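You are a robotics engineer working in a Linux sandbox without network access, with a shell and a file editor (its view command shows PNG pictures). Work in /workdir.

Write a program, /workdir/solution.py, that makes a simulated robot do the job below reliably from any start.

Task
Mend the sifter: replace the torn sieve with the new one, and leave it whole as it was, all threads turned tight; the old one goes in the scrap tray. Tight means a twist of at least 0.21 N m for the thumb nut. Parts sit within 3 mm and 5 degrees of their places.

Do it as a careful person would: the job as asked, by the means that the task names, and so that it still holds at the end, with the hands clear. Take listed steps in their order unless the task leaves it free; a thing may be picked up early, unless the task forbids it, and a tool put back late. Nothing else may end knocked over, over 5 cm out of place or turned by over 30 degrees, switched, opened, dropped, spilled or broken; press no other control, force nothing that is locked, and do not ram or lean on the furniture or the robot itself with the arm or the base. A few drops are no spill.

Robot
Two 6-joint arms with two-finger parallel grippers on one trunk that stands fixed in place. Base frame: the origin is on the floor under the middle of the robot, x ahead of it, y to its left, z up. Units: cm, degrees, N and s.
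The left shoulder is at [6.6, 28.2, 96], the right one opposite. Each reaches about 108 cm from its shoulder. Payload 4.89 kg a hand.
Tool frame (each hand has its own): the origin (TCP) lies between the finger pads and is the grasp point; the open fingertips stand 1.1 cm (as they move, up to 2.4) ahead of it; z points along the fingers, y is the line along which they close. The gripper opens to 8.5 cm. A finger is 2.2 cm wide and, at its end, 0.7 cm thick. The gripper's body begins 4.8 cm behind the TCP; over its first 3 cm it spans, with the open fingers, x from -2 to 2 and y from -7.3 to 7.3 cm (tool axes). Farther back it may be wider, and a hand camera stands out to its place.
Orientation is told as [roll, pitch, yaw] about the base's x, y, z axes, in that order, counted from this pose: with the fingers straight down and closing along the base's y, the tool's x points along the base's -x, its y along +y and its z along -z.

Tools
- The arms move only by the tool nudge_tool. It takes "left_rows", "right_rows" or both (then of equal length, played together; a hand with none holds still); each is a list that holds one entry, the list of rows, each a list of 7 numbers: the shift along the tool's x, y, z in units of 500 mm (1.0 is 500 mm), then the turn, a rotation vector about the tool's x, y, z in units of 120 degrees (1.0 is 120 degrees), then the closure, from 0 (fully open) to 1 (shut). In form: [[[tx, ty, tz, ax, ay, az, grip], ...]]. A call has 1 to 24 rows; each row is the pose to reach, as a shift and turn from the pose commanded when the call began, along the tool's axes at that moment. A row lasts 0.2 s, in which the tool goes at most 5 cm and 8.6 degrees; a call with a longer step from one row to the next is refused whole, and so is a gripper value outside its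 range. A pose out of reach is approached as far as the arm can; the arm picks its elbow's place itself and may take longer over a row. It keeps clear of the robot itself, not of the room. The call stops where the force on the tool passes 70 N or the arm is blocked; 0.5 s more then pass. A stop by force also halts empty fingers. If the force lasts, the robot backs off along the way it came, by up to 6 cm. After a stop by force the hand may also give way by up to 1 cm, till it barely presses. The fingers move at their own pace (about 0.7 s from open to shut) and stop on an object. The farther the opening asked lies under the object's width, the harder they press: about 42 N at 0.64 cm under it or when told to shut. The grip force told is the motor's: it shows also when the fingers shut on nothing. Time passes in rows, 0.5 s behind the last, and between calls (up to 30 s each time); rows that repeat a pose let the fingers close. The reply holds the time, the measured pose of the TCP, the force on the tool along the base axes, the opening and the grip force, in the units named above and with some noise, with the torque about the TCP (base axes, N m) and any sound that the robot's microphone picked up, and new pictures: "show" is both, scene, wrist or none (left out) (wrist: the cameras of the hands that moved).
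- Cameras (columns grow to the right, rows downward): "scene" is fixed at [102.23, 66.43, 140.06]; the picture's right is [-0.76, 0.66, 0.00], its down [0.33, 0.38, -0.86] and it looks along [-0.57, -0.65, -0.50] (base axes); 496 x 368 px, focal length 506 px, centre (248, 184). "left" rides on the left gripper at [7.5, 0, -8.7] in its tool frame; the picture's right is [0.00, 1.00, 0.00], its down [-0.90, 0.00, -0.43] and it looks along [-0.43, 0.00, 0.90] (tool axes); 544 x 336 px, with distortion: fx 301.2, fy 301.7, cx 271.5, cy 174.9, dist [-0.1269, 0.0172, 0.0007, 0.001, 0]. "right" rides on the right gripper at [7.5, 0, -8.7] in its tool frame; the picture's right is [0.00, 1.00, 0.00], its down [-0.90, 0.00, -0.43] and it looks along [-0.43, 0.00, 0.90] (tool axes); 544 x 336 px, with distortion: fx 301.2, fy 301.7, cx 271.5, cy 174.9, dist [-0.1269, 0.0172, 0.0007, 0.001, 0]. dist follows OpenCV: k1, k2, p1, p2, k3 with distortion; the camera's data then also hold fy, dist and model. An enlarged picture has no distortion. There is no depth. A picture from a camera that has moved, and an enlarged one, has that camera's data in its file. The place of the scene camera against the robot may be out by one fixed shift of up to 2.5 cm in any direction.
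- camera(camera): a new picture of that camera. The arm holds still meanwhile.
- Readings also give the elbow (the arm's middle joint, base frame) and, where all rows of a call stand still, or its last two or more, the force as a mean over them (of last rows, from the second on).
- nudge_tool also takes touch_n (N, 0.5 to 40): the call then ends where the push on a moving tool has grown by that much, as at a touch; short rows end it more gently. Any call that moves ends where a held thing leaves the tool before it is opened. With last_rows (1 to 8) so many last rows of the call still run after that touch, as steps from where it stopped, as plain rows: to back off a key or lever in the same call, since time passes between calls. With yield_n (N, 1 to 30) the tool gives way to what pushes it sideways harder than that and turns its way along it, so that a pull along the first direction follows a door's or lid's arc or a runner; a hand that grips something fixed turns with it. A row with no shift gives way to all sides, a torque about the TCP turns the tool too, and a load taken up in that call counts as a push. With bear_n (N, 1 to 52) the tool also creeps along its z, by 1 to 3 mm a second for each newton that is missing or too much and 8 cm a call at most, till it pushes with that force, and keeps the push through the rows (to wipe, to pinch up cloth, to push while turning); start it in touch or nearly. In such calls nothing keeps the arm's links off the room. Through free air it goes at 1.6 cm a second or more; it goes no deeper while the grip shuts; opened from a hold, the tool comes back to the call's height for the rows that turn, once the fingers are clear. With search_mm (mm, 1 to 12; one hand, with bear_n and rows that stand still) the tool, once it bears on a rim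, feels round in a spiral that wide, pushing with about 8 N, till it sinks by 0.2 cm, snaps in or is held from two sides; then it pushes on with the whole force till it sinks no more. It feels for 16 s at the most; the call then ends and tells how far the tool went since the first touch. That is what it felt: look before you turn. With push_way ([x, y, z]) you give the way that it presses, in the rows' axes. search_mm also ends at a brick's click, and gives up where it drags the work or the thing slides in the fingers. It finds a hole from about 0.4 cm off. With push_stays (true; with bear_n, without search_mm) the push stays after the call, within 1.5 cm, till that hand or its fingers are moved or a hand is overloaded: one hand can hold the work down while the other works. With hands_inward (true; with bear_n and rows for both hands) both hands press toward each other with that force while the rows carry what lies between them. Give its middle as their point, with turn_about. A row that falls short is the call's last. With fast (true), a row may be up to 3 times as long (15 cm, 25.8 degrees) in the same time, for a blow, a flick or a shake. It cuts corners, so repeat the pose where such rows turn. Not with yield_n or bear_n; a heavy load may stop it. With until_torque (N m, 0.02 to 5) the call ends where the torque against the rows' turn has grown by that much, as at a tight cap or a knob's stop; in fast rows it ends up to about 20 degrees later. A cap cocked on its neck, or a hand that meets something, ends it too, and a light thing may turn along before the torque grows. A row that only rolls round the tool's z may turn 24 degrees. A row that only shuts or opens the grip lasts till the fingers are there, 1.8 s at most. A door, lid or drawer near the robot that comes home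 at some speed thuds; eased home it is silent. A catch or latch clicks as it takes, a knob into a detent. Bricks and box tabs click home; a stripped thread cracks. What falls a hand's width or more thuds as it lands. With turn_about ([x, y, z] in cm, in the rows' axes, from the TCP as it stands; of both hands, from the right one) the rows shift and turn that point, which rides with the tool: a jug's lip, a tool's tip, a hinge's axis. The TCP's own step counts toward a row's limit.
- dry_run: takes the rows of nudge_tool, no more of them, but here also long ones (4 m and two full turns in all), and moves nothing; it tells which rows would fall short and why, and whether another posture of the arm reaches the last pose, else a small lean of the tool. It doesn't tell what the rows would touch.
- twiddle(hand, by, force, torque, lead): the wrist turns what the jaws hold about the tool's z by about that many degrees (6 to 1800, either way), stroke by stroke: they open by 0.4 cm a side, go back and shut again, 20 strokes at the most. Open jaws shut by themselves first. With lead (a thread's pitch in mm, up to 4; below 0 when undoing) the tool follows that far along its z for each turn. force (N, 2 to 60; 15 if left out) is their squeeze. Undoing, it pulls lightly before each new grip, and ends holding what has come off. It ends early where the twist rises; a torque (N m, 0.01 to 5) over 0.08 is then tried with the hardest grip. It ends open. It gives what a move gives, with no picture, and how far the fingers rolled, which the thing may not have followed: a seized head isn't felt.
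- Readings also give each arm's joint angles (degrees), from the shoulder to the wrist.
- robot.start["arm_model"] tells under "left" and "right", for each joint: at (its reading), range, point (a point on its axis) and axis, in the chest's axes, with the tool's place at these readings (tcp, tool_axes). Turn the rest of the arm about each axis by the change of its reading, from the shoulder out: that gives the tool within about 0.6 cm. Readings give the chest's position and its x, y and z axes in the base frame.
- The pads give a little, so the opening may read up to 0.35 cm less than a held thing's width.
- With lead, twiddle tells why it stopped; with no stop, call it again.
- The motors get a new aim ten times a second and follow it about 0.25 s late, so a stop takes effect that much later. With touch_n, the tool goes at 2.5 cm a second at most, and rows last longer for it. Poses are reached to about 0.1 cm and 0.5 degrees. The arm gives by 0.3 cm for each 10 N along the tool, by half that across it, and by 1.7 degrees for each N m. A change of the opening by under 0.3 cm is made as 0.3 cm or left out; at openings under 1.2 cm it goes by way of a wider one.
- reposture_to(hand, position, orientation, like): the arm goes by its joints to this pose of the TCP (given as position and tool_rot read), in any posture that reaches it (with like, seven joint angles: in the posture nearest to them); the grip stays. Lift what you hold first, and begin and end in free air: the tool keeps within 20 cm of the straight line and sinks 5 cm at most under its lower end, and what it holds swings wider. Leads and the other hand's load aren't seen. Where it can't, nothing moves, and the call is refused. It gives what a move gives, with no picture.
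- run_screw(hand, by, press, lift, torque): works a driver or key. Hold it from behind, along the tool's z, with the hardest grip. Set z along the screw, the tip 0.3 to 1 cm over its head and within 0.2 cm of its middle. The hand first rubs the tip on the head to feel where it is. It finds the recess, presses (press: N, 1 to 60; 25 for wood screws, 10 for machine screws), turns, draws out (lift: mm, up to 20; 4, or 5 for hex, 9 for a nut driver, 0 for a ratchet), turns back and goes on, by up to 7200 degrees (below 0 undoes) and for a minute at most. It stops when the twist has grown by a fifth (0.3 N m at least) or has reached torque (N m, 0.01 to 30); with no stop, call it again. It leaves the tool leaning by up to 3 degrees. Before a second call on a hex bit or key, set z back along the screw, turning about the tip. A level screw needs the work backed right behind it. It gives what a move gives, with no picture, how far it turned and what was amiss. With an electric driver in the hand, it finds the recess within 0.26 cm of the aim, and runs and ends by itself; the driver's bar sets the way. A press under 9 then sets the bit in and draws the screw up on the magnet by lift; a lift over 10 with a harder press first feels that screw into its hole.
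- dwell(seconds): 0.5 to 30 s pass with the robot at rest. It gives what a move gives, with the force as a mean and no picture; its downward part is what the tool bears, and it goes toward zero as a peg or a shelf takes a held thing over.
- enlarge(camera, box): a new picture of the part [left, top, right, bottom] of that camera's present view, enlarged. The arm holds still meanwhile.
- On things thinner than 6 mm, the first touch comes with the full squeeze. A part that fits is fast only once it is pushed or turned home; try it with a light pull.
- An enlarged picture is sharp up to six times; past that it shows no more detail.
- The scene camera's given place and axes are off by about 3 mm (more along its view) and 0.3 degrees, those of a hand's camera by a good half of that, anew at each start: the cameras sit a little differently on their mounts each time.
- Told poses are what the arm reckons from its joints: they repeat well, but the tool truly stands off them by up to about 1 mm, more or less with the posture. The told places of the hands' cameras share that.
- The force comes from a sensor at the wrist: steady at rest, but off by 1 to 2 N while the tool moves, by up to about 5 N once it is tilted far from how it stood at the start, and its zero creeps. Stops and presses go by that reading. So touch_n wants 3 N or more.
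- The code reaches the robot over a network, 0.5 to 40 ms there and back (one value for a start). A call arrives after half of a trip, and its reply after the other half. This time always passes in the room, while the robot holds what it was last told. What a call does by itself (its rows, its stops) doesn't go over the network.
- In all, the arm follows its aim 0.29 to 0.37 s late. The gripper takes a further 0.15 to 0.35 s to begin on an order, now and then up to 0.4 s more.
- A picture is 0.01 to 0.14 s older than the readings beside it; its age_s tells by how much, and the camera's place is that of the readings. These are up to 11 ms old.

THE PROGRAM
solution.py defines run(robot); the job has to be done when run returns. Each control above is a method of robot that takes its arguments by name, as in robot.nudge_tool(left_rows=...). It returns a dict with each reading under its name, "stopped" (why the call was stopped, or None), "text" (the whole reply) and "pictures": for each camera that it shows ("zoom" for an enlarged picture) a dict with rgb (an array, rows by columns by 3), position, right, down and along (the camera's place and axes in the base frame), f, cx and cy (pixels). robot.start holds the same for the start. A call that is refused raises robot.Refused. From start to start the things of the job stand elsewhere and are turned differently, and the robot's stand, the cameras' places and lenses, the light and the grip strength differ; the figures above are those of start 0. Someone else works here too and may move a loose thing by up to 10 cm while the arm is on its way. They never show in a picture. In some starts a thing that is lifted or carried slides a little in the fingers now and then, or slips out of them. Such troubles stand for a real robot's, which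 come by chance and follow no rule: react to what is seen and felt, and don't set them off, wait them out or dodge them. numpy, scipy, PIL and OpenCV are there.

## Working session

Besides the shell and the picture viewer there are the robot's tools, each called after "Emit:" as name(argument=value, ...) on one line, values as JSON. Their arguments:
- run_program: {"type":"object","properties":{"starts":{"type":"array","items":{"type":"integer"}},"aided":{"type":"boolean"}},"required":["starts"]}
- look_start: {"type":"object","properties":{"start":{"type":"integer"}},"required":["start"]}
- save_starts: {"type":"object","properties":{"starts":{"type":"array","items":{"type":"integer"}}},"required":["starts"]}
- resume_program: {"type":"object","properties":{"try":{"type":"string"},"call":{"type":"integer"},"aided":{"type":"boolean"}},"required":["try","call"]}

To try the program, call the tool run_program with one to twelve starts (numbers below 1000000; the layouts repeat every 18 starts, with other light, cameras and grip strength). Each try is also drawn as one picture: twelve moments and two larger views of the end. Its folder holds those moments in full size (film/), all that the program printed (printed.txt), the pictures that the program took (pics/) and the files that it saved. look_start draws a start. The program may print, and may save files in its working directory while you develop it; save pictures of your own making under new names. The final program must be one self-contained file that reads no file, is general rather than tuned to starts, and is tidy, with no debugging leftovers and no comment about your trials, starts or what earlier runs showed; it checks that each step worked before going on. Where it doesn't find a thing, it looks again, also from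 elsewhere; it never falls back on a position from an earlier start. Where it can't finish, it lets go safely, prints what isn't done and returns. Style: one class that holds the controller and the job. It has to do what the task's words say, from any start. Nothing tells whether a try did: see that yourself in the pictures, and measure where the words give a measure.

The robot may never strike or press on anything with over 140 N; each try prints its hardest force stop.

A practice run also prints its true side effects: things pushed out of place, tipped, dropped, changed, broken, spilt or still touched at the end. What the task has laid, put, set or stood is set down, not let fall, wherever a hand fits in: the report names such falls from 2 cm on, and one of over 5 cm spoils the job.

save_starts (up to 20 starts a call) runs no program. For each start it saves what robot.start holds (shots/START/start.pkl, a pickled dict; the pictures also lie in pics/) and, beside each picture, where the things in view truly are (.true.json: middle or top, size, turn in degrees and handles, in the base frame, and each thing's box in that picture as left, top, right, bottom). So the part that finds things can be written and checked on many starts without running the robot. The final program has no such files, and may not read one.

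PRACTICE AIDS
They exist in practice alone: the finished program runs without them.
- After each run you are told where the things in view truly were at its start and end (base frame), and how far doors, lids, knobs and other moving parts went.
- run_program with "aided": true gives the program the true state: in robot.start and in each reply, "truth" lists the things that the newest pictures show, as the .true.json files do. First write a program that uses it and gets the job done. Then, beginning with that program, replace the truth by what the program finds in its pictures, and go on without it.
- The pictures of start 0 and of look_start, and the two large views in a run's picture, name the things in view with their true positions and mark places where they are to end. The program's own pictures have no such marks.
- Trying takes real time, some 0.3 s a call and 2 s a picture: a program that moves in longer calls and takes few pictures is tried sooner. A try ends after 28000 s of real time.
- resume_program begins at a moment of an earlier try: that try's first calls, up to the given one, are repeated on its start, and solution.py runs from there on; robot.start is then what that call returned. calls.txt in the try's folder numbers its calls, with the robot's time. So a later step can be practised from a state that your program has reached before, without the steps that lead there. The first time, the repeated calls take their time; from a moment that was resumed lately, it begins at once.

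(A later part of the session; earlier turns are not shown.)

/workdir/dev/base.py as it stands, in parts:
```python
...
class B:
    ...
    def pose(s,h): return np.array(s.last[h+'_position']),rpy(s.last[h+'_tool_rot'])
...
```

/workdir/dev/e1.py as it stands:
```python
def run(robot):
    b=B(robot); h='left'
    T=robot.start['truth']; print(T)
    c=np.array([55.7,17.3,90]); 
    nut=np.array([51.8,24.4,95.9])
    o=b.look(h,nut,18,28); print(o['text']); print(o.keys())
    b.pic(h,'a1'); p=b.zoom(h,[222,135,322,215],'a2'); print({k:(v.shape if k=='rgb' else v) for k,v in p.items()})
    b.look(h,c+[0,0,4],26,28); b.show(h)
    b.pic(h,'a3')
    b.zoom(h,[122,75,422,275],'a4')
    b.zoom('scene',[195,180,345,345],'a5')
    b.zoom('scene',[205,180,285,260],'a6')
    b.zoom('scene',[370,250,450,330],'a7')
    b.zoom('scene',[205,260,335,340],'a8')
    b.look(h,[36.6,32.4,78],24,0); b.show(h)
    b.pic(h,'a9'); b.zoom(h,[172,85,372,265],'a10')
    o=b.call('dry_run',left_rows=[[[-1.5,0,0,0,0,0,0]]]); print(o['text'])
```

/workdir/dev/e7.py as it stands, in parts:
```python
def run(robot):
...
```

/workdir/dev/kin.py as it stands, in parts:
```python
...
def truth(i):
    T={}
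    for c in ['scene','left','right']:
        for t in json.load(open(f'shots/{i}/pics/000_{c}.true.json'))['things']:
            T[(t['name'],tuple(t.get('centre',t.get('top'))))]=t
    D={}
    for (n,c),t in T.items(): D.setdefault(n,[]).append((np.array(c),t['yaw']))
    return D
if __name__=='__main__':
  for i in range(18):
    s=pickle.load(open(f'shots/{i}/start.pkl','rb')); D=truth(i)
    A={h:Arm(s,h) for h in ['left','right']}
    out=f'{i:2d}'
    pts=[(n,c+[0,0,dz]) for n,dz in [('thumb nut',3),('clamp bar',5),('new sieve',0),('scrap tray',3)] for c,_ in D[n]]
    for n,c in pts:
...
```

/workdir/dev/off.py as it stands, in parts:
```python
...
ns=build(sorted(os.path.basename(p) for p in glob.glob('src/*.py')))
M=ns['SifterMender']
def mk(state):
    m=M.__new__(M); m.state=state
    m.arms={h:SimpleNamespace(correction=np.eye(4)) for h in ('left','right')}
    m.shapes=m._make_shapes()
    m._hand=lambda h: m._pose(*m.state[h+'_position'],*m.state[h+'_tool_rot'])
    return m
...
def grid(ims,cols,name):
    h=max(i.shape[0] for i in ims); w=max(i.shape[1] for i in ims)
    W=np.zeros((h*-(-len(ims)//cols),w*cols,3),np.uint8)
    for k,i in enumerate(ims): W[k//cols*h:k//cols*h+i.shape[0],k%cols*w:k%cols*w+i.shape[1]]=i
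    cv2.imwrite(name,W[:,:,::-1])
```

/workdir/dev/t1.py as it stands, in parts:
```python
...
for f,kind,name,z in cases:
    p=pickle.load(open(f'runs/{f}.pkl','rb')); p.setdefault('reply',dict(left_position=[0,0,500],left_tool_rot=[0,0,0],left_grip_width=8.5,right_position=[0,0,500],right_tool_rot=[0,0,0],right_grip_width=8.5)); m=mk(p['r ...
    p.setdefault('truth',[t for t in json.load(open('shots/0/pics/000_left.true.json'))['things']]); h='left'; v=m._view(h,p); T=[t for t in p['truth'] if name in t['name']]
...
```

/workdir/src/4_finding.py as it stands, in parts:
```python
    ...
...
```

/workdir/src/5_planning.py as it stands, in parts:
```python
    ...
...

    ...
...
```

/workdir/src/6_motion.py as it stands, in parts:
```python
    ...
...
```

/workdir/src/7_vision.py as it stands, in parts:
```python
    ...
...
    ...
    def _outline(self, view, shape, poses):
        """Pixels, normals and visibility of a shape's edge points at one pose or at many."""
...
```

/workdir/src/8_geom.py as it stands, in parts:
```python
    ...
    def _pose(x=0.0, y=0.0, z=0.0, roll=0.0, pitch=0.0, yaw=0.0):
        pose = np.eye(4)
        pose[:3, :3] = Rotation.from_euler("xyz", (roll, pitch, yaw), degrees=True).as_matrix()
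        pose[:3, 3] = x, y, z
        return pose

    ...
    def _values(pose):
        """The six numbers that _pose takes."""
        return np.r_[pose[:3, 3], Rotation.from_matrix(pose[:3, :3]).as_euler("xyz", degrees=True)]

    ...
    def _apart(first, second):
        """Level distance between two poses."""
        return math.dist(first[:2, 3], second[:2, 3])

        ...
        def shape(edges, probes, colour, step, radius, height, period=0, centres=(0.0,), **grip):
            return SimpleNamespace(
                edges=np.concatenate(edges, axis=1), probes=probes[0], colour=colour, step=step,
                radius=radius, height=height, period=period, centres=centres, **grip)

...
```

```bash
        """Measure how the held part lies in the fingers."""
        shape, hand = self.held.shape, self._hand()
        expected = hand @ inv(self.grip)
        view = self._picture(self._apply(expected, self._hull(shape, 0.6)), hide_held=False)
        freedom = (0.3, 0.1, 0.3, 1.5, 4.0, 1.0)
        pose, support = self._fit(view, shape, expected, freedom)
        if support < CLEARLY_SEEN + 0.15:
            slides = itertools.product((-0.5, 0, 0.5), (-0.6, 0, 0.6), (-20, -8, 0, 8, 20))
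            pose, support = max(
                (self._fit(view, shape, expected @ self._pose(x=x, z=z, pitch=pitch), freedom)
                 for x, z, pitch in slides), key=lambda fit: fit[1])
        if support >= CLEARLY_SEEN:
            self.grip = inv(pose) @ hand

    def _calibrate(self, thing):
        """Find how the camera sits on its mount, from views of one thing from all round."""
        arm = self.arm
        self._travel(self._hover(self._hand(), 0.0), FULL_OPENING)
        self._sight(thing)
        toward = (arm.base - thing.pose[:3, 3]) * (1, 1, 0)
        heading = self._posture(arm, thing.pose).heading
        cameras, pixels = [], []
        for back, height, turn in ((3.5, 6, 150), (8, 12, 110), (3.5, 6, 50),
                                   (3.5, 6, -50), (8, 12, -110), (3.5, 6, -150)):
            position = thing.pose[:3, 3] + back * toward / norm(toward) + (0, 0, height)
            self._travel(self._within_reach(self._pose(*position, yaw=heading + turn)))
            view = self._picture(self._apply(thing.pose, self._hull(thing.shape, 1.0)))
            for pose, _ in self._detect(view, thing.shape, thing.pose, 1.0)[:1]:
                cameras.append(view)
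                pixels.append(self._project(view, pose[:3, 3]))
        if len(cameras) < 4:
            raise InterruptedError(f"the {thing.name} shows in too few pictures")

        def errors(unknown):
            point = thing.pose[:3, 3] + (*unknown[6:], 0)
            misses = [unknown[:6] / 0.25]
            for camera, pixel in zip(cameras, pixels):
                moved = SimpleNamespace(**{**vars(camera),
                                           "pose": camera.pose @ self._pose(*unknown[:6])})
                misses.append((self._project(moved, point) - pixel)
                              / self._scale(camera, thing.pose) / 0.015)
            return np.concatenate(misses)

        result = least_squares(errors, np.zeros(8), loss="soft_l1", f_scale=2.0)
        if np.abs(result.fun).max() > 10:
            raise InterruptedError(f"the views of the {thing.name} disagree")
        arm.correction = self._pose(*result.x[:6])

    def _map_table(self, views):
        """For each cell of the table's plane, the distance to the nearest that is not bare wood."""
        cells, wood, seen = self._cells(), 0, 0
        stand = np.concatenate([self._apply(self._at_height(self.stand, z), self._ring(9.5)[0]
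                                            * (1, 0.6, 1)) for z in (TABLE, NUT_TOP)])
        for view in views:
            self._mask(view, stand)
            pixels = self._project(view, cells)
            wood += self._sample(self._coloured(view, WOOD), pixels)
            seen += self._sample(view.free, pixels)
        bare = np.uint8((wood > 0.45 * seen) & (seen > 0.5))
        bare = cv2.morphologyEx(bare, cv2.MORPH_CLOSE, np.ones((3, 3), np.uint8))
        self.table_room = cv2.distanceTransform(bare, cv2.DIST_L2, 5) - 0.5

    @staticmethod
    def _cells():
        x, y = (corner + np.arange(size) for corner, size in zip(MAP_CORNER, MAP_SIZE))
        return np.stack(np.meshgrid(x, y, [TABLE]), axis=-1)[:, :, 0]

E
cat > src/5_planning.py <<'E'
    # ---- Planning

    def _choices(self, part, steepest=35):
        """The arms and grips that may be used on a part: upright, or leaning for more reach."""
        side, depth = part.shape.pinch
        steepest = steepest if side and not part.mounted else 8
        return [(arm, self._make_grip(way * side, depth, lean, yaw))
                for lean in (0, 8, -8, 16, -16, 25, 35) if abs(lean) <= steepest
                for arm in self.arms for yaw in (0, 180) for way in ((1, -1) if side else (1,))]

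    def _make_grip(self, side, depth, lean, yaw=0):
        return self._pose(y=side, z=depth, pitch=lean, yaw=yaw) @ self._pose(z=PINCH)

    def _turns(self, part, pose):
        """The poses that are the same for a part as the given one."""
        step = part.shape.period or 20
        return [pose @ self._pose(yaw=yaw) for yaw in range(0, 360, step)]

    def _plan(self, part, places, choices):
        """The easiest arm, grip and reading of the part's pose for a move to one of the places."""
        sources = [part.pose] if part.mounted else self._turns(part, part.pose)
        best, plan = -math.inf, None
        for arm, grip in choices:
            cost = math.degrees(math.acos(min(1, grip[2, 2]))) / 3 + 3 * (arm is not self.arm)
            if 10 - cost > best:
                end, _ = self._easiest(arm, part, grip, places)
                start, source = self._easiest(arm, part, grip, sources, 1.5)
                if start + end - cost > best:
                    best, plan = start + end - cost, (arm, grip, source)
        return plan

    def _easiest(self, arm, part, grip, poses, bonus=0.0):
        """Score and pose of the easiest of a part's poses; the first one gets a bonus."""
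        twist = self._posture(self.arm, self._hand()).twist
        scores = [self._ease(arm, pose @ grip, part) - bonus * (index > 0)
                  - abs(self._posture(arm, pose @ grip).twist - twist) / 300
                  for index, pose in enumerate(poses)]
        return max(scores), poses[int(np.argmax(scores))]

    def _plan_turning(self, nut):
        """The arm, grip and range of yaws that give the longest strokes on a nut's rod."""
        plans = []
        for arm, lean in itertools.product(self.arms, (0, 8, -8)):
            grip = self._make_grip(*nut.shape.pinch, lean)
            seat = self.stand @ nut.seat
            yaws = self._posture(arm, seat).heading + np.arange(-160, 161, 10)
            usable = [self._ease(arm, self._with_yaw(seat, yaw) @ grip, nut) > -math.inf
                      for yaw in yaws]
            for good, run in itertools.groupby(zip(usable, yaws), key=lambda pair: pair[0]):
                run = [yaw for _, yaw in run]
                if good and run[-1] - run[0] >= 80:
                    merit = run[-1] - run[0] - 10 * abs(lean) + (arm is self._nearest_arm(self.lid))
                    plans.append(SimpleNamespace(arm=arm, grip=grip, low=run[0], high=run[-1],
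                                                 merit=merit))
        if not plans:
            raise RuntimeError(f"the {nut.name} is out of reach")
        return max(plans, key=lambda plan: plan.merit)

    def _nearest_arm(self, thing):
        """The first arm, unless only the other one has the thing within easy reach."""
        where = (self.stand if thing.mounted or thing.pose is None else thing.pose)[:2, 3]
        return min(self.arms, key=lambda arm: max(EASY_REACH, math.dist(arm.base[:2], where)))

    def _reserve(self, part, arms):
        """Choose a spot of bare table for a part, near the stand and in reach of the arms."""
        cells = self._cells()[..., :2]
        room = self.table_room
        taken = [self._columns(other, pose) for other in self.things if other is not part
                 for pose in (other.pose, other.spot) if pose is not None]
        for x, y, radius, _ in np.concatenate([self._stand_columns(), *taken]):
            room = np.minimum(room, norm(cells - (x, y), axis=-1) - radius)
        distance = norm(cells - self.stand[:2, 3], axis=-1)
        usable = distance > 18
        for arm in arms:
            usable &= norm(cells - arm.base[:2], axis=-1) < EASY_REACH
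        best, part.spot = -math.inf, None
        for yaw in range(0, part.shape.period or 1, 15):
            axis = self._pose(yaw=yaw)[:2, 0]
            margin = np.min([self._sample(room, cells - MAP_CORNER + x * axis)
                             for x in part.shape.centres], axis=0) - part.shape.radius
            merit = np.where(usable & (margin > 2), 4 * np.minimum(margin, 4) - distance, -math.inf)
            if merit.max() > best:
                best, cell = merit.max(), cells.reshape(-1, 2)[merit.argmax()]
                part.spot = self._pose(*cell, TABLE + part.shape.height, yaw=yaw)
        if part.spot is None:
            raise RuntimeError(f"there is no room on the table for the {part.name}")

    def _block(self, part):
        """Give up a part's spot for good."""
        away = norm(self._cells()[..., :2] - part.spot[:2, 3], axis=-1)
        self.table_room, part.spot = np.minimum(self.table_room, away), None

    def _take_stance(self, shape, pose, height=5.0, turn=0):
        """Go where the camera sees a thing past the fingers and whatever they hold."""
        _, _, _, roll, pitch, yaw = self._values(self._hand())
        camera = self._camera(self.arm.lens, self.arm.mount, np.eye(4))
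        points = self._apply(pose, self._hull(shape, 0.3))
        twist = self._posture(self.arm, self._hand()).twist
        best, stance = -math.inf, None
        for change, x, y in itertools.product(range(-180, 180, 30), (-4, 0, 6, 14),
                                              (0, -4, 4, -8, 8, -13, 13)):
            hand = self._pose(*pose[:3, 3], yaw=yaw + turn + change) @ self._pose(
                -x, -y, height, roll, pitch)
            cost = abs(change) / 60 + math.hypot(x + 2, y) / 8
            if 10 - cost > best:
                hand = self._hover(hand, 0.0)
                posture = self._posture(self.arm, hand)
                shown = self._sample(camera.free, self._project(camera, self._apply(
                    inv(hand), points))).mean()
                merit = 10 * shown - cost - abs(posture.twist - twist) / 300
                if posture.spare > 0.5 and abs(posture.twist) < WRIST_RANGE and merit > best:
                    best, stance = merit, hand
        if stance is None:
            raise InterruptedError("there is nowhere to look from")
        self._travel(stance)

    def _within_reach(self, pose):
        """A safe pose at or above the given one, drawn toward the arm as far as need be."""
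        toward = (self.arm.base - pose[:3, 3]) * (1, 1, 0)
        while self._posture(self.arm, self._hover(pose, 0.0)).spare < 1.0:
            pose = self._pose(*toward / norm(toward)) @ pose
        return self._hover(pose, 0.0)

    def _ease(self, arm, pose, part):
        """How comfortably a hand works on a part at a pose, up to 5; minus infinity if it can't."""
        posture = self._posture(arm, pose)
        if posture.spare < 0.3 or abs(posture.twist) > WRIST_RANGE:
            return -math.inf
        spare = self._posture(arm, self._hover(pose, arm=arm, part=part)).spare
        columns = [self._columns(other, other.pose) for other in self.things
                   if other is not part and other is not self.tray and other.pose is not None
                   and (other.seat is None or not other.mounted or not self._covers(other, part))]
        gap, dip = self._gaps(self._spheres(posture, pose, part.shape.opening),
                              np.concatenate([self._stand_columns(), *columns]))
        clearance = np.min(gap[dip > 0], initial=2.5)
        return -math.inf if spare < 0.3 or clearance < 0.4 else min(spare, 2.5) + clearance

    @staticmethod
    def _covers(other, part):
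        """Whether a thing has to come off before a part of the sifter can be handled."""
        return other.seat[2, 3] > part.seat[2, 3]

    def _hover(self, pose, rise=3.0, arm=None, part=None):
        """The pose at least so far above the given one from which the hand may move sideways."""
        spheres = self._spheres(self._posture(arm or self.arm, pose), pose, 4.0)
        part = part or self.held
        if part:
            shape = part.shape
            bottom = self._make_grip(*shape.pinch, 0)[2, 3] + shape.height
            extent = shape.radius + shape.pinch[0] + max(shape.centres)
            spheres = np.r_[spheres, [(*pose[:2, 3], pose[2, 3] - bottom + extent, extent)]]
        columns = [(0, 0, math.inf, TABLE + 4.0)]
        if self.stand is not None:
            columns.append((*self.stand[:2, 3], ROD_OFFSET + 1.5, NUT_TOP))
        gap, dip = self._gaps(spheres, np.array(columns))
        return self._pose(z=max(rise, (dip + 1.0 - 3 * np.maximum(gap - 2.0, 0)).max())) @ pose

    @staticmethod
    def _gaps(spheres, columns):
        """For each sphere and upright column, their level gap and how far the top overlaps."""
        gap = norm(spheres[:, None, :2] - columns[:, :2], axis=-1) - spheres[:, 3:] - columns[:, 2]
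        return gap, columns[:, 3] - spheres[:, 2:3] + spheres[:, 3:]

    def _spheres(self, posture, pose, opening):
        """The hand, its camera and the forearm as rows of x, y, z and radius."""
        spheres = [(-7.5, 0, 10, 3.0), (0, 0, 11, 4.6), (0, 0, 17, 4.6), (0, 0, HAND_LENGTH, 4.5)]
        for side in (-1, 1):
            spheres += [(0, side * (opening / 2 + 0.2), 1.1 - FINGERTIP, 1.1),
                        (0, side * (opening / 2 + 1.5), 2.5, 1.8), (0, side * 4.5, 6.5, 2.5)]
        spheres = np.array(spheres)
        return np.r_[np.c_[self._apply(pose, spheres[:, :3]), spheres[:, 3]],
                     np.c_[posture.links, np.full(len(posture.links), 4.5)]]

    def _columns(self, thing, pose):
        """A thing as rows of x, y, radius and top."""
        centres = self._apply(pose, [(x, 0, 0) for x in thing.shape.centres])
        return np.insert(centres, 2, thing.shape.radius, axis=1)

    def _stand_columns(self):
        columns = np.array([(side * x, 0, radius, top) for side in (-1, 1) for x, radius, top
                            in ((4.0, 8.9, TABLE + 1.8), (ROD_OFFSET, 0.8, ROD_TOP - 0.8))])
        columns[:, :2] = self._apply(self.stand, columns[:, :3] * (1, 1, 0))[:, :2]
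        return columns

    @staticmethod
    def _posture(arm, pose):
        """Spare reach, heading, wrist twist and points along the forearm for a hand's pose."""
        up = pose[:3, 2]
        wrist = pose[:3, 3] + HAND_LENGTH * up - arm.base
        heading = math.atan2(wrist[1], wrist[0]) + arm.side * math.asin(
            min(1, ARM_OFFSET / math.hypot(*wrist[:2])))
        across = np.array([-math.sin(heading), math.cos(heading), 0])
        forward = np.cross(across, up)
        bend = wrist - WRIST_LINK * forward / norm(forward)
        end = bend + arm.side * ARM_OFFSET * across
        length = norm(end)
        along = min(UPPER_ARM, (UPPER_ARM ** 2 - FOREARM ** 2 + length ** 2) / (2 * length))
        rise = math.sqrt(UPPER_ARM ** 2 - along ** 2)
        elbow = (end * along + np.cross(end, across) * rise) / length
        return SimpleNamespace(
            spare=UPPER_ARM + FOREARM - length, heading=math.degrees(heading),
            twist=math.degrees(math.atan2(-forward @ pose[:3, 1], forward @ pose[:3, 0])),
            links=arm.base + np.r_[np.linspace(bend, end, 3), np.linspace(end, elbow, 7)[1:]])

E
cat > src/6_motion.py <<'E'
    # ---- Motion

    def _use(self, arm):
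        if arm is not self.arm:
            self._travel(self.arm.home)
            self.arm = arm

    def _travel(self, goal, opening=None):
        """Go to a pose over everything on the way, turning the way that the wrist allows."""
        hand = self._hand()
        start, end = self._values(hand), self._values(goal)
        first, last = self._posture(self.arm, hand), self._posture(self.arm, goal)
        turn = last.twist - first.twist + last.heading - first.heading
        end[5] = start[5] + turn + self._wrap(end[5] - start[5] - turn)
        step = 3.0 if self.held else 4.5
        count = math.ceil(max(norm((end - start)[:3]) / step, norm((end - start)[3:]) / 7.5, 1))
        path = [self._hover(self._pose(*values), 0.0)
                for values in np.linspace(start, end, count + 1)]
        if path[0][2, 3] > start[2] + 1.0:
            self._follow(path[:1], step, hold=0)
        if opening is not None:
            self.arm.opening = opening
        if stopped := self._follow([*path[1:], goal], step, hold=2):
            raise InterruptedError(stopped)

    def _follow(self, path, step=4.0, hold=1, **options):
        """Go straight from the measured pose through the given ones. Returns why it stopped."""
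        hand, poses = self._hand(), []
        for start, end in itertools.pairwise([hand, *path]):
            shift = (end - start)[:3, 3]
            turn = Rotation.from_matrix(start[:3, :3].T @ end[:3, :3]).as_rotvec()
            count = math.ceil(max(norm(shift) / step, math.degrees(norm(turn)) / 8) - 0.02)
            for share in np.linspace(0, 1, max(count, 1) + 1)[1:]:
                pose = self._pose(*shift * share) @ start
                pose[:3, :3] = start[:3, :3] @ Rotation.from_rotvec(turn * share).as_matrix()
                poses.append(inv(hand) @ pose)
        return self._play(poses + poses[-1:] * hold, **options)

    def _set_opening(self, opening):
        self.arm.opening = opening
        self._play([np.eye(4)] * 2)

    def _play(self, poses, **options):
        """Move through poses given in the hand's own frame. Returns why it stopped, if it did."""
        origin, closure = np.eye(4), 1 - self.arm.opening / FULL_OPENING
        for first in range(0, len(poses), 24):
            rows, turn = [], np.zeros(3)
            for pose in poses[first:first + 24]:
                local = TOOL_AXES @ inv(origin) @ pose @ TOOL_AXES
                last, turn = turn, Rotation.from_matrix(local[:3, :3]).as_rotvec(degrees=True)
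                if norm(turn - last) > 180:
                    turn *= 1 - 360 / norm(turn)
                rows.append(np.r_[local[:3, 3] / 50, turn / 120, closure].round(7).tolist())
            origin = pose
            self.state = self.robot.nudge_tool(**{f"{self.arm.name}_rows": [rows]}, **options)
            if self.held and not self._grips(self.held):
                part, self.held = self.held, None
                part.pose = None
                raise InterruptedError(f"the {part.name} has slipped out of the fingers")
            if self.state["stopped"]:
                break
        return self.state["stopped"]

    def _reading(self, name):
        return self.state[f"{self.arm.name}_{name}"]

    def _hand(self):
        return self._pose(*self._reading("position"), *self._reading("tool_rot"))

E
git mv 2>/dev/null; mv src/4_vision.py src/7_vision.py; mv src/2_geom.py src/8_geom.py
python - <<'E'
import re
s=open('/workdir/src/7_vision.py').read()
a=s.index('    def _view('); b=s.index('    def _mask(')
s=s[:a]+'''    def _picture(self, points=None, hide_held=True):
        """A picture from the working hand's camera, enlarged round the given points if it pays."""
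        arm, hand = self.arm, self._hand()
        camera = self._camera(arm.lens, hand @ arm.mount, hand)
        size = np.array(camera.free.shape[::-1])
        pixels = np.array([(0, 0), size]) if points is None else self._project(camera, points)
        low, high = (pixels.min(0) - 6).clip(0, size - 40), (pixels.max(0) + 6).clip(40, size)
        if all(high - low < 0.75 * size):
            box = np.r_[low, np.maximum(high, low + 40)].astype(int).tolist()
            picture = self.robot.enlarge(camera=arm.name, box=box)["pictures"]["zoom"]
        else:
            picture = self.robot.camera(camera=arm.name)["pictures"][arm.name]
        view = self._camera(picture, self._camera_pose(picture), hand, hide_held)
        rgb = picture["rgb"].astype(np.float32) / 255
        view.image = rgb / rgb.mean()
        view.hsv = cv2.cvtColor(cv2.GaussianBlur(rgb, (0, 0), 1.2), cv2.COLOR_RGB2HSV)
        view.hsv[..., 0] = self._wrap(view.hsv[..., 0])
        return view

    @staticmethod
    def _camera_pose(picture):
        pose = np.eye(4)
        pose[:3] = np.c_[picture["right"], picture["down"], picture["along"], picture["position"]]
        return pose

    def _camera(self, lens, told, hand, hide_held=True):
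        """A calibrated camera, with a mask of what the fingers and their load leave free."""
        view = SimpleNamespace(
            pose=told if self.arm.correction is None else told @ self.arm.correction,
            focal=np.array([lens["f"], lens.get("fy", lens["f"])]),
            centre=np.array([lens["cx"], lens["cy"]]), dist=lens.get("dist", np.zeros(5)),
            free=np.ones(lens["rgb"].shape[:2], np.uint8))
        inner = self._reading("grip_width") / 2
        tip = FINGERTIP - (inner / 3.9) ** 3
        for side in (-1, 1):
            for half, ys, zs in ((1.15, (inner - 0.05, inner + 1.0), (-tip, 2.0)),
                                 (1.3, (inner + 0.3, inner + 2.0), (0.8, 3.0)),
                                 (1.5, (inner + 0.8, 7.5), (3.0, 5.0))):
                box = [(x, side * y, z) for x in (-half, half) for y in ys for z in zs]
                self._mask(view, self._apply(hand, box))
        if self.held and hide_held:
            self._mask(view, self._apply(hand @ inv(self.grip), self._hull(self.held.shape, 0.2)))
        return view

    def _centre_of(self, view, z):
        """The place at a height that the middle of a picture shows."""
        along, position = view.pose[:3, 2], view.pose[:3, 3]
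        return self._pose(*position + along * (z - position[2]) / along[2])

'''+s[b:]
s=s.replace("step = max(shape.step, 1.2 / self._scale(view, near))","step = max(shape.step, 1.2 / self._scale(view, near), reach / 130)")
s=s.replace("        return sorted(found, key=lambda sighting: -sighting[1])","        return sorted((fit for fit in found if fit[1] >= CLEARLY_SEEN), key=lambda fit: -fit[1])")
s=s.replace("np.linalg.norm","norm")
open('/workdir/src/7_vision.py','w').write(s)
s=open('/workdir/src/8_geom.py').read()
s=s.replace('POST_OFFSET','ROD_OFFSET')
s=s.replace('''    def _hull(self, shape):
        """Points round the top and the bottom of a shape, in its own frame."""
        return np.concatenate([self._ring(shape.radius, z, 12, x)[0]''','''    def _hull(self, shape, margin):
        """Points round the top and the bottom of a shape, in its own frame."""
        return np.concatenate([self._ring(shape.radius + margin, z, 12, x)[0]''')
s=s.replace('''    @staticmethod
    def _ring(''','''    def _with_yaw(self, pose, yaw):
        """An upright pose at the same place."""
        return self._pose(*pose[:3, 3], yaw=yaw)

    @staticmethod
    def _ring(''')
s=s.replace('shape([ring(1.5), ring(5.05, -2.1, 48)]','shape([ring(1.58), ring(5.05, -2.1, 48)]')
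s=s.replace('holes = [ring(0.5, 0, 12, x)','holes = [ring(0.48, 0, 24, x)').replace('rectangle(9.5, 1.3, 0.3, 0.6)','rectangle(9.5, 1.3, 0.3, 0.8)')
s=s.rstrip('\n')+'''


def run(robot):
    SifterMender(robot).run()
'''
open('/workdir/src/8_geom.py','w').write(s)
E
cat src/*.py > /tmp/s.py; python -m pyflakes /tmp/s.py 2>&1 | head; wc /tmp/s.py; python -c "import ast;ast.parse(open('/tmp/s.py').read())"
```

```text
python3.13: No module named pyflakes
 1127  6363 56531 /tmp/s.py
```

```bash
cd /workdir && cat > dev/mock.py <<'E'
import sys,math,time,traceback
from off import *
from kin import truth
from scipy.spatial.transform import Rotation as Rot
from numpy.linalg import inv,norm
T=ns['TOOL_AXES']
class Robot:
    class Refused(Exception): pass
    def __init__(s,i):
        s.start=pickle.load(open(f'shots/{i}/start.pkl','rb')); s.st=dict(s.start); s.t=0; s.calls=0; s.warn=[]; s.trace=[]
        s.H={h:M._pose(*s.st[h+'_position'],*s.st[h+'_tool_rot']) for h in ('left','right')}
    def nudge_tool(s,**k):
        h='left' if 'left_rows' in k else 'right'; rows=k[h+'_rows'][0]; assert 1<=len(rows)<=24
        H0=s.H[h]; prev=np.zeros(7); arm=[a for a in s.m.arms if a.name==h][0]; s.calls+=1; s.t+=.5
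        for r in rows:
            r=np.array(r); L=np.eye(4); L[:3,3]=r[:3]*50; L[:3,:3]=Rot.from_rotvec(r[3:6]*120,degrees=True).as_matrix()
            H=H0@T@L@T; d=norm((r-prev)[:3])*50; a=norm((r-prev)[3:6])*120
            pure=norm(r[[0,1,3,4]])<1e-6
            assert d<=5 and a<=(24 if pure else 8.6),(d,a,r); assert 0<=r[6]<=1
            p=M._posture(arm,H); p0=M._posture(arm,s.H[h])
            if p.spare<0.05 or abs(p.twist)>174 or abs(p.twist-p0.twist)>90: s.warn.append((h,np.round(M._values(H)).tolist(),round(p.spare,2),round(p.twist)))
            s.t+=max(.2,d/2.5 if 'touch_n' in k else 0); prev=r; s.H[h]=H; s.trace.append((h,H))
        v=M._values(H); s.st=dict(s.st); s.st.update({h+'_position':v[:3].round(2).tolist(),h+'_tool_rot':v[3:].round(1).tolist(),h+'_grip_width':8.5*(1-r[6]),'stopped':None,h+'_mean force':[0,0,0]})
        return s.st
class Mock(M):
    def _picture(s,points=None,hide_held=True):
        s.npic+=1; h=s._hand(); v=s._camera(s.arm.lens,h@s.arm.mount,h,hide_held); return v
    def _detect(s,view,shape,near,reach):
        D=s.D
        if reach<30:
            px,n,sh=s._outline(view,shape,near); al=(shape.edges[2]==0).all(1)
            if sh[al].mean()<.6: print('   poorly seen',[k for k,v in s.shapes.items() if v is shape],round(sh[al].mean(),2))
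            return [(near,1)]
        name={id(s.shapes['nut']):'thumb nut',id(s.shapes['sieve']):'new sieve',id(s.shapes['tray']):'scrap tray'}[id(shape)]
        out=[(s._pose(*c[:2],near[2,3],yaw=y),1) for c,y in D[name]]
        out=[o for o in out if s._outline(view,shape,o[0])[2].mean()>.6 and np.abs(o[0]-near)[:2,3].max()<reach]
        s.seen[name]=s.seen.get(name,0)+len(out); return out
    def _map_table(s,views):
        c=s._cells()[...,:2]-s.D['scrap tray'][0][0][:2]; k=c-(-62,32.5)
        s.table_room=np.min([k@(.707,.707),k@(.707,-.707),norm(c-(2.6,64.5),axis=-1)-8,norm(c-(2.6,84),axis=-1)-8,norm(c-(14,22),axis=-1)-8],axis=0).astype(np.float32)
    def _gauge(s): s.npic+=1
    def _grips(s,p): return True
    def _is_caught(s,u):
        n=min(s.nuts,key=lambda n:s._apart(n.pose,s._hand()) if n.pose is not None else 1e9)
        return s.held is not None or n.pose[2,3]<96.7+6.2*.125
    def _lower(s,goal,slow=.4,beyond=0): M._lower(s,goal,slow,0); return 0
    def _turn(s,nut,grip,angle,rate=23,lead=.125,**o):
        stop=False
        if o:
            left=max(3,(nut.pose[2,3]-96.7)/.125*360)
            if left<-angle: angle=-left; stop=True
        M._turn(s,nut,grip,angle,rate,lead); return stop
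    def _release(s):
        if s.held: s.log.append(f"{s.held.name.split()[0]}:{s.arm.name[0]}{round(math.degrees(math.acos(min(1,s.grip[2,2]))))}")
        M._release(s)
if __name__=='__main__':
  ims=[]
  for i in [int(a) for a in sys.argv[1:]] or range(18):
    r=Robot(i); m=Mock(r); r.m=m; m.D=truth(i); m.npic=0; m.log=[]; m.seen={}
    ns['print']=lambda *a: a[0]=='Done:' or print('  ',*a)
    t0=time.time(); spots=[]
    o=m._survey
    def sv():
        o(); spots.extend((t,t.pose,t.spot) for t in m.things)
    m._survey=sv
    try: m.run()
    except Exception: traceback.print_exc()
    print(i,'sim %.0f calls %d pics %d cpu %.0f'%(r.t,r.calls,m.npic,time.time()-t0),list(m.seen.values()),' '.join(m.log),len(r.warn),r.warn[:2])
    im=np.zeros((280,320,3),np.uint8); px=lambda x,y:(int((90-y)*2.5),int((120-x)*2.5))
    for c,v in zip(m._cells().reshape(-1,3),m.table_room.ravel()):
        if v>0: cv2.circle(im,px(*c[:2]),2,(90,60,30),-1)
    for t,p,sp in spots:
        for q,col in ((p,(255,255,255)),(sp,(0,255,0))):
            if q is not None:
                for x,y,rr,_ in m._columns(t,q): cv2.circle(im,px(x,y),int(rr*2.5),col,1)
    cv2.putText(im,str(i),(5,20),0,.7,(255,255,255),2); ims.append(im)
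  grid(ims,6,'pics/mock.png')
E
time python dev/mock.py 0 2>&1 | tail -40
```

```text
0 sim 693 calls 349 pics 52 cpu 3 [8, 2, 3] first:l0 second:l0 clamp:l0 lid:l0 upper:l0 torn:l0 new:l0 upper:l0 lid:l0 clamp:l0 0 []
real	0m5.232s
user	0m3.664s
sys	0m0.214s
```

```bash
cd /workdir && time python dev/mock.py 2>&1 | cut -c1-330 | tail -70
```

```text
0 sim 693 calls 349 pics 52 cpu 3 [8, 2, 3] first:l0 second:l0 clamp:l0 lid:l0 upper:l0 torn:l0 new:l0 upper:l0 lid:l0 clamp:l0 0 []
1 sim 756 calls 375 pics 61 cpu 3 [5, 5, 2] first:l0 second:l0 clamp:l0 lid:l0 upper:l0 torn:l0 torn:r0 new:l0 upper:l0 lid:l0 clamp:l0 0 []
2 sim 706 calls 350 pics 52 cpu 3 [6, 3, 3] first:l0 second:l0 clamp:l0 lid:l0 upper:l0 torn:l0 new:l0 upper:l0 lid:l0 clamp:l0 0 []
3 sim 691 calls 349 pics 52 cpu 3 [6, 4, 3] first:l0 second:l0 clamp:l0 lid:l0 upper:l0 torn:l0 new:l0 upper:l0 lid:l0 clamp:l0 0 []
4 sim 687 calls 348 pics 52 cpu 3 [7, 2, 3] first:l0 second:l0 clamp:l0 lid:l0 upper:l0 torn:l0 new:l0 upper:l0 lid:l0 clamp:l0 0 []
5 sim 727 calls 360 pics 59 cpu 3 [7, 3, 4] first:l0 second:l0 clamp:l0 lid:l0 upper:l0 torn:r0 new:r0 upper:l0 lid:l0 clamp:l0 0 []
   Trying again to put the torn sieve in the tray: the torn sieve is not where it was seen
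6 sim 836 calls 430 pics 69 cpu 6 [10, 5, 1] first:l0 second:l0 clamp:l0 lid:l0 upper:l0 torn:l0 torn:l0 torn:l0 torn:l0 torn:l0 torn:r25 new:l0 upper:l0 lid:l0 clamp:l0 0 []
   Giving up: there is no room on the table for the torn sieve. Not done: find the sifter, the new sieve and the tray; unscrew the first nut; unscrew the second nut; take off the clamp bar; take off the lid; take off the upper sieve; put the torn sieve in the tray; put on the new sieve; put on the upper sieve; put on the lid; pu
7 sim 20 calls 8 pics 6 cpu 0 [6, 5, 1]  0 []
8 sim 703 calls 349 pics 52 cpu 3 [9, 2, 4] first:l0 second:l0 clamp:l0 lid:l0 upper:l0 torn:l0 new:l0 upper:l0 lid:l0 clamp:l0 0 []
   poorly seen ['tray'] 0.53
   Trying again to screw the second nut tight: the second nut is not where it was seen
   Trying again to screw the second nut tight: the second nut is not where it was seen
   Trying again to screw the second nut tight: the second nut is not where it was seen
   Trying again to screw the second nut tight: the second nut is not where it was seen
   Trying again to screw the second nut tight: the second nut is not where it was seen
   Trying again to screw the second nut tight: the second nut is not where it was seen
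   Giving up: could not screw the second nut tight. Not done: screw the second nut tight
9 sim 1548 calls 736 pics 117 cpu 8 [6, 6, 3] first:l0 second:l0 clamp:l0 lid:l0 upper:l0 torn:l0 torn:r0 new:l0 upper:l0 lid:l0 clamp:l0 second:l0 second:l0 second:l0 second:l0 second:l0 second:l0 second:l0 second:l0 second:l0 second:l0 second:l0 second:l0 second:l0 second:l0 second:l0 second:l0 second:l0 second:l0 second:l0 se
10 sim 698 calls 348 pics 52 cpu 3 [9, 4, 4] first:l0 second:l0 clamp:l0 lid:l0 upper:l0 torn:l0 new:l0 upper:l0 lid:l0 clamp:l0 0 []
11 sim 747 calls 371 pics 65 cpu 3 [9, 5, 3] first:l0 second:r0 clamp:l0 lid:l0 upper:l0 torn:r0 new:r0 upper:r0 lid:l0 clamp:l0 0 []
12 sim 729 calls 362 pics 59 cpu 3 [10, 5, 2] first:l0 second:l0 clamp:l0 lid:l0 upper:l0 torn:r0 new:l0 upper:l0 lid:l0 clamp:l0 0 []
13 sim 728 calls 361 pics 59 cpu 3 [6, 4, 1] first:l0 second:l0 clamp:l0 lid:l0 upper:l0 torn:r0 new:r0 upper:l0 lid:l0 clamp:l0 0 []
14 sim 727 calls 359 pics 59 cpu 3 [9, 5, 2] first:l0 second:l0 clamp:l0 lid:l0 upper:l0 torn:r0 new:r0 upper:r0 lid:l0 clamp:l0 0 []
   poorly seen ['tray'] 0.57
15 sim 723 calls 360 pics 59 cpu 3 [7, 5, 2] first:l0 second:l0 clamp:l0 lid:l0 upper:l0 torn:r0 new:r0 upper:l0 lid:l0 clamp:l0 0 []
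16 sim 743 calls 361 pics 59 cpu 3 [7, 5, 3] first:l0 second:l0 clamp:l0 lid:l0 upper:l0 torn:r0 new:r0 upper:l0 lid:l0 clamp:l0 0 []
   Trying again to put the torn sieve in the tray: the torn sieve is not where it was seen
17 sim 1081 calls 536 pics 69 cpu 6 [5, 6, 1] first:l0 second:r8 clamp:l0 lid:l0 upper:l0 torn:l0 torn:l0 torn:l0 torn:l0 torn:l0 torn:r16 new:l0 upper:l0 lid:l0 clamp:l0 8 [('right', [83.0, -3.0, 102.0, 0.0, -3.0, -97.0], np.float64(-0.07), -116), ('right', [83.0, -3.0, 102.0, 0.0, -4.0, -90.0], np.float64(-0.24), -109)]
real	1m2.877s
user	0m59.638s
sys	0m0.276s
```

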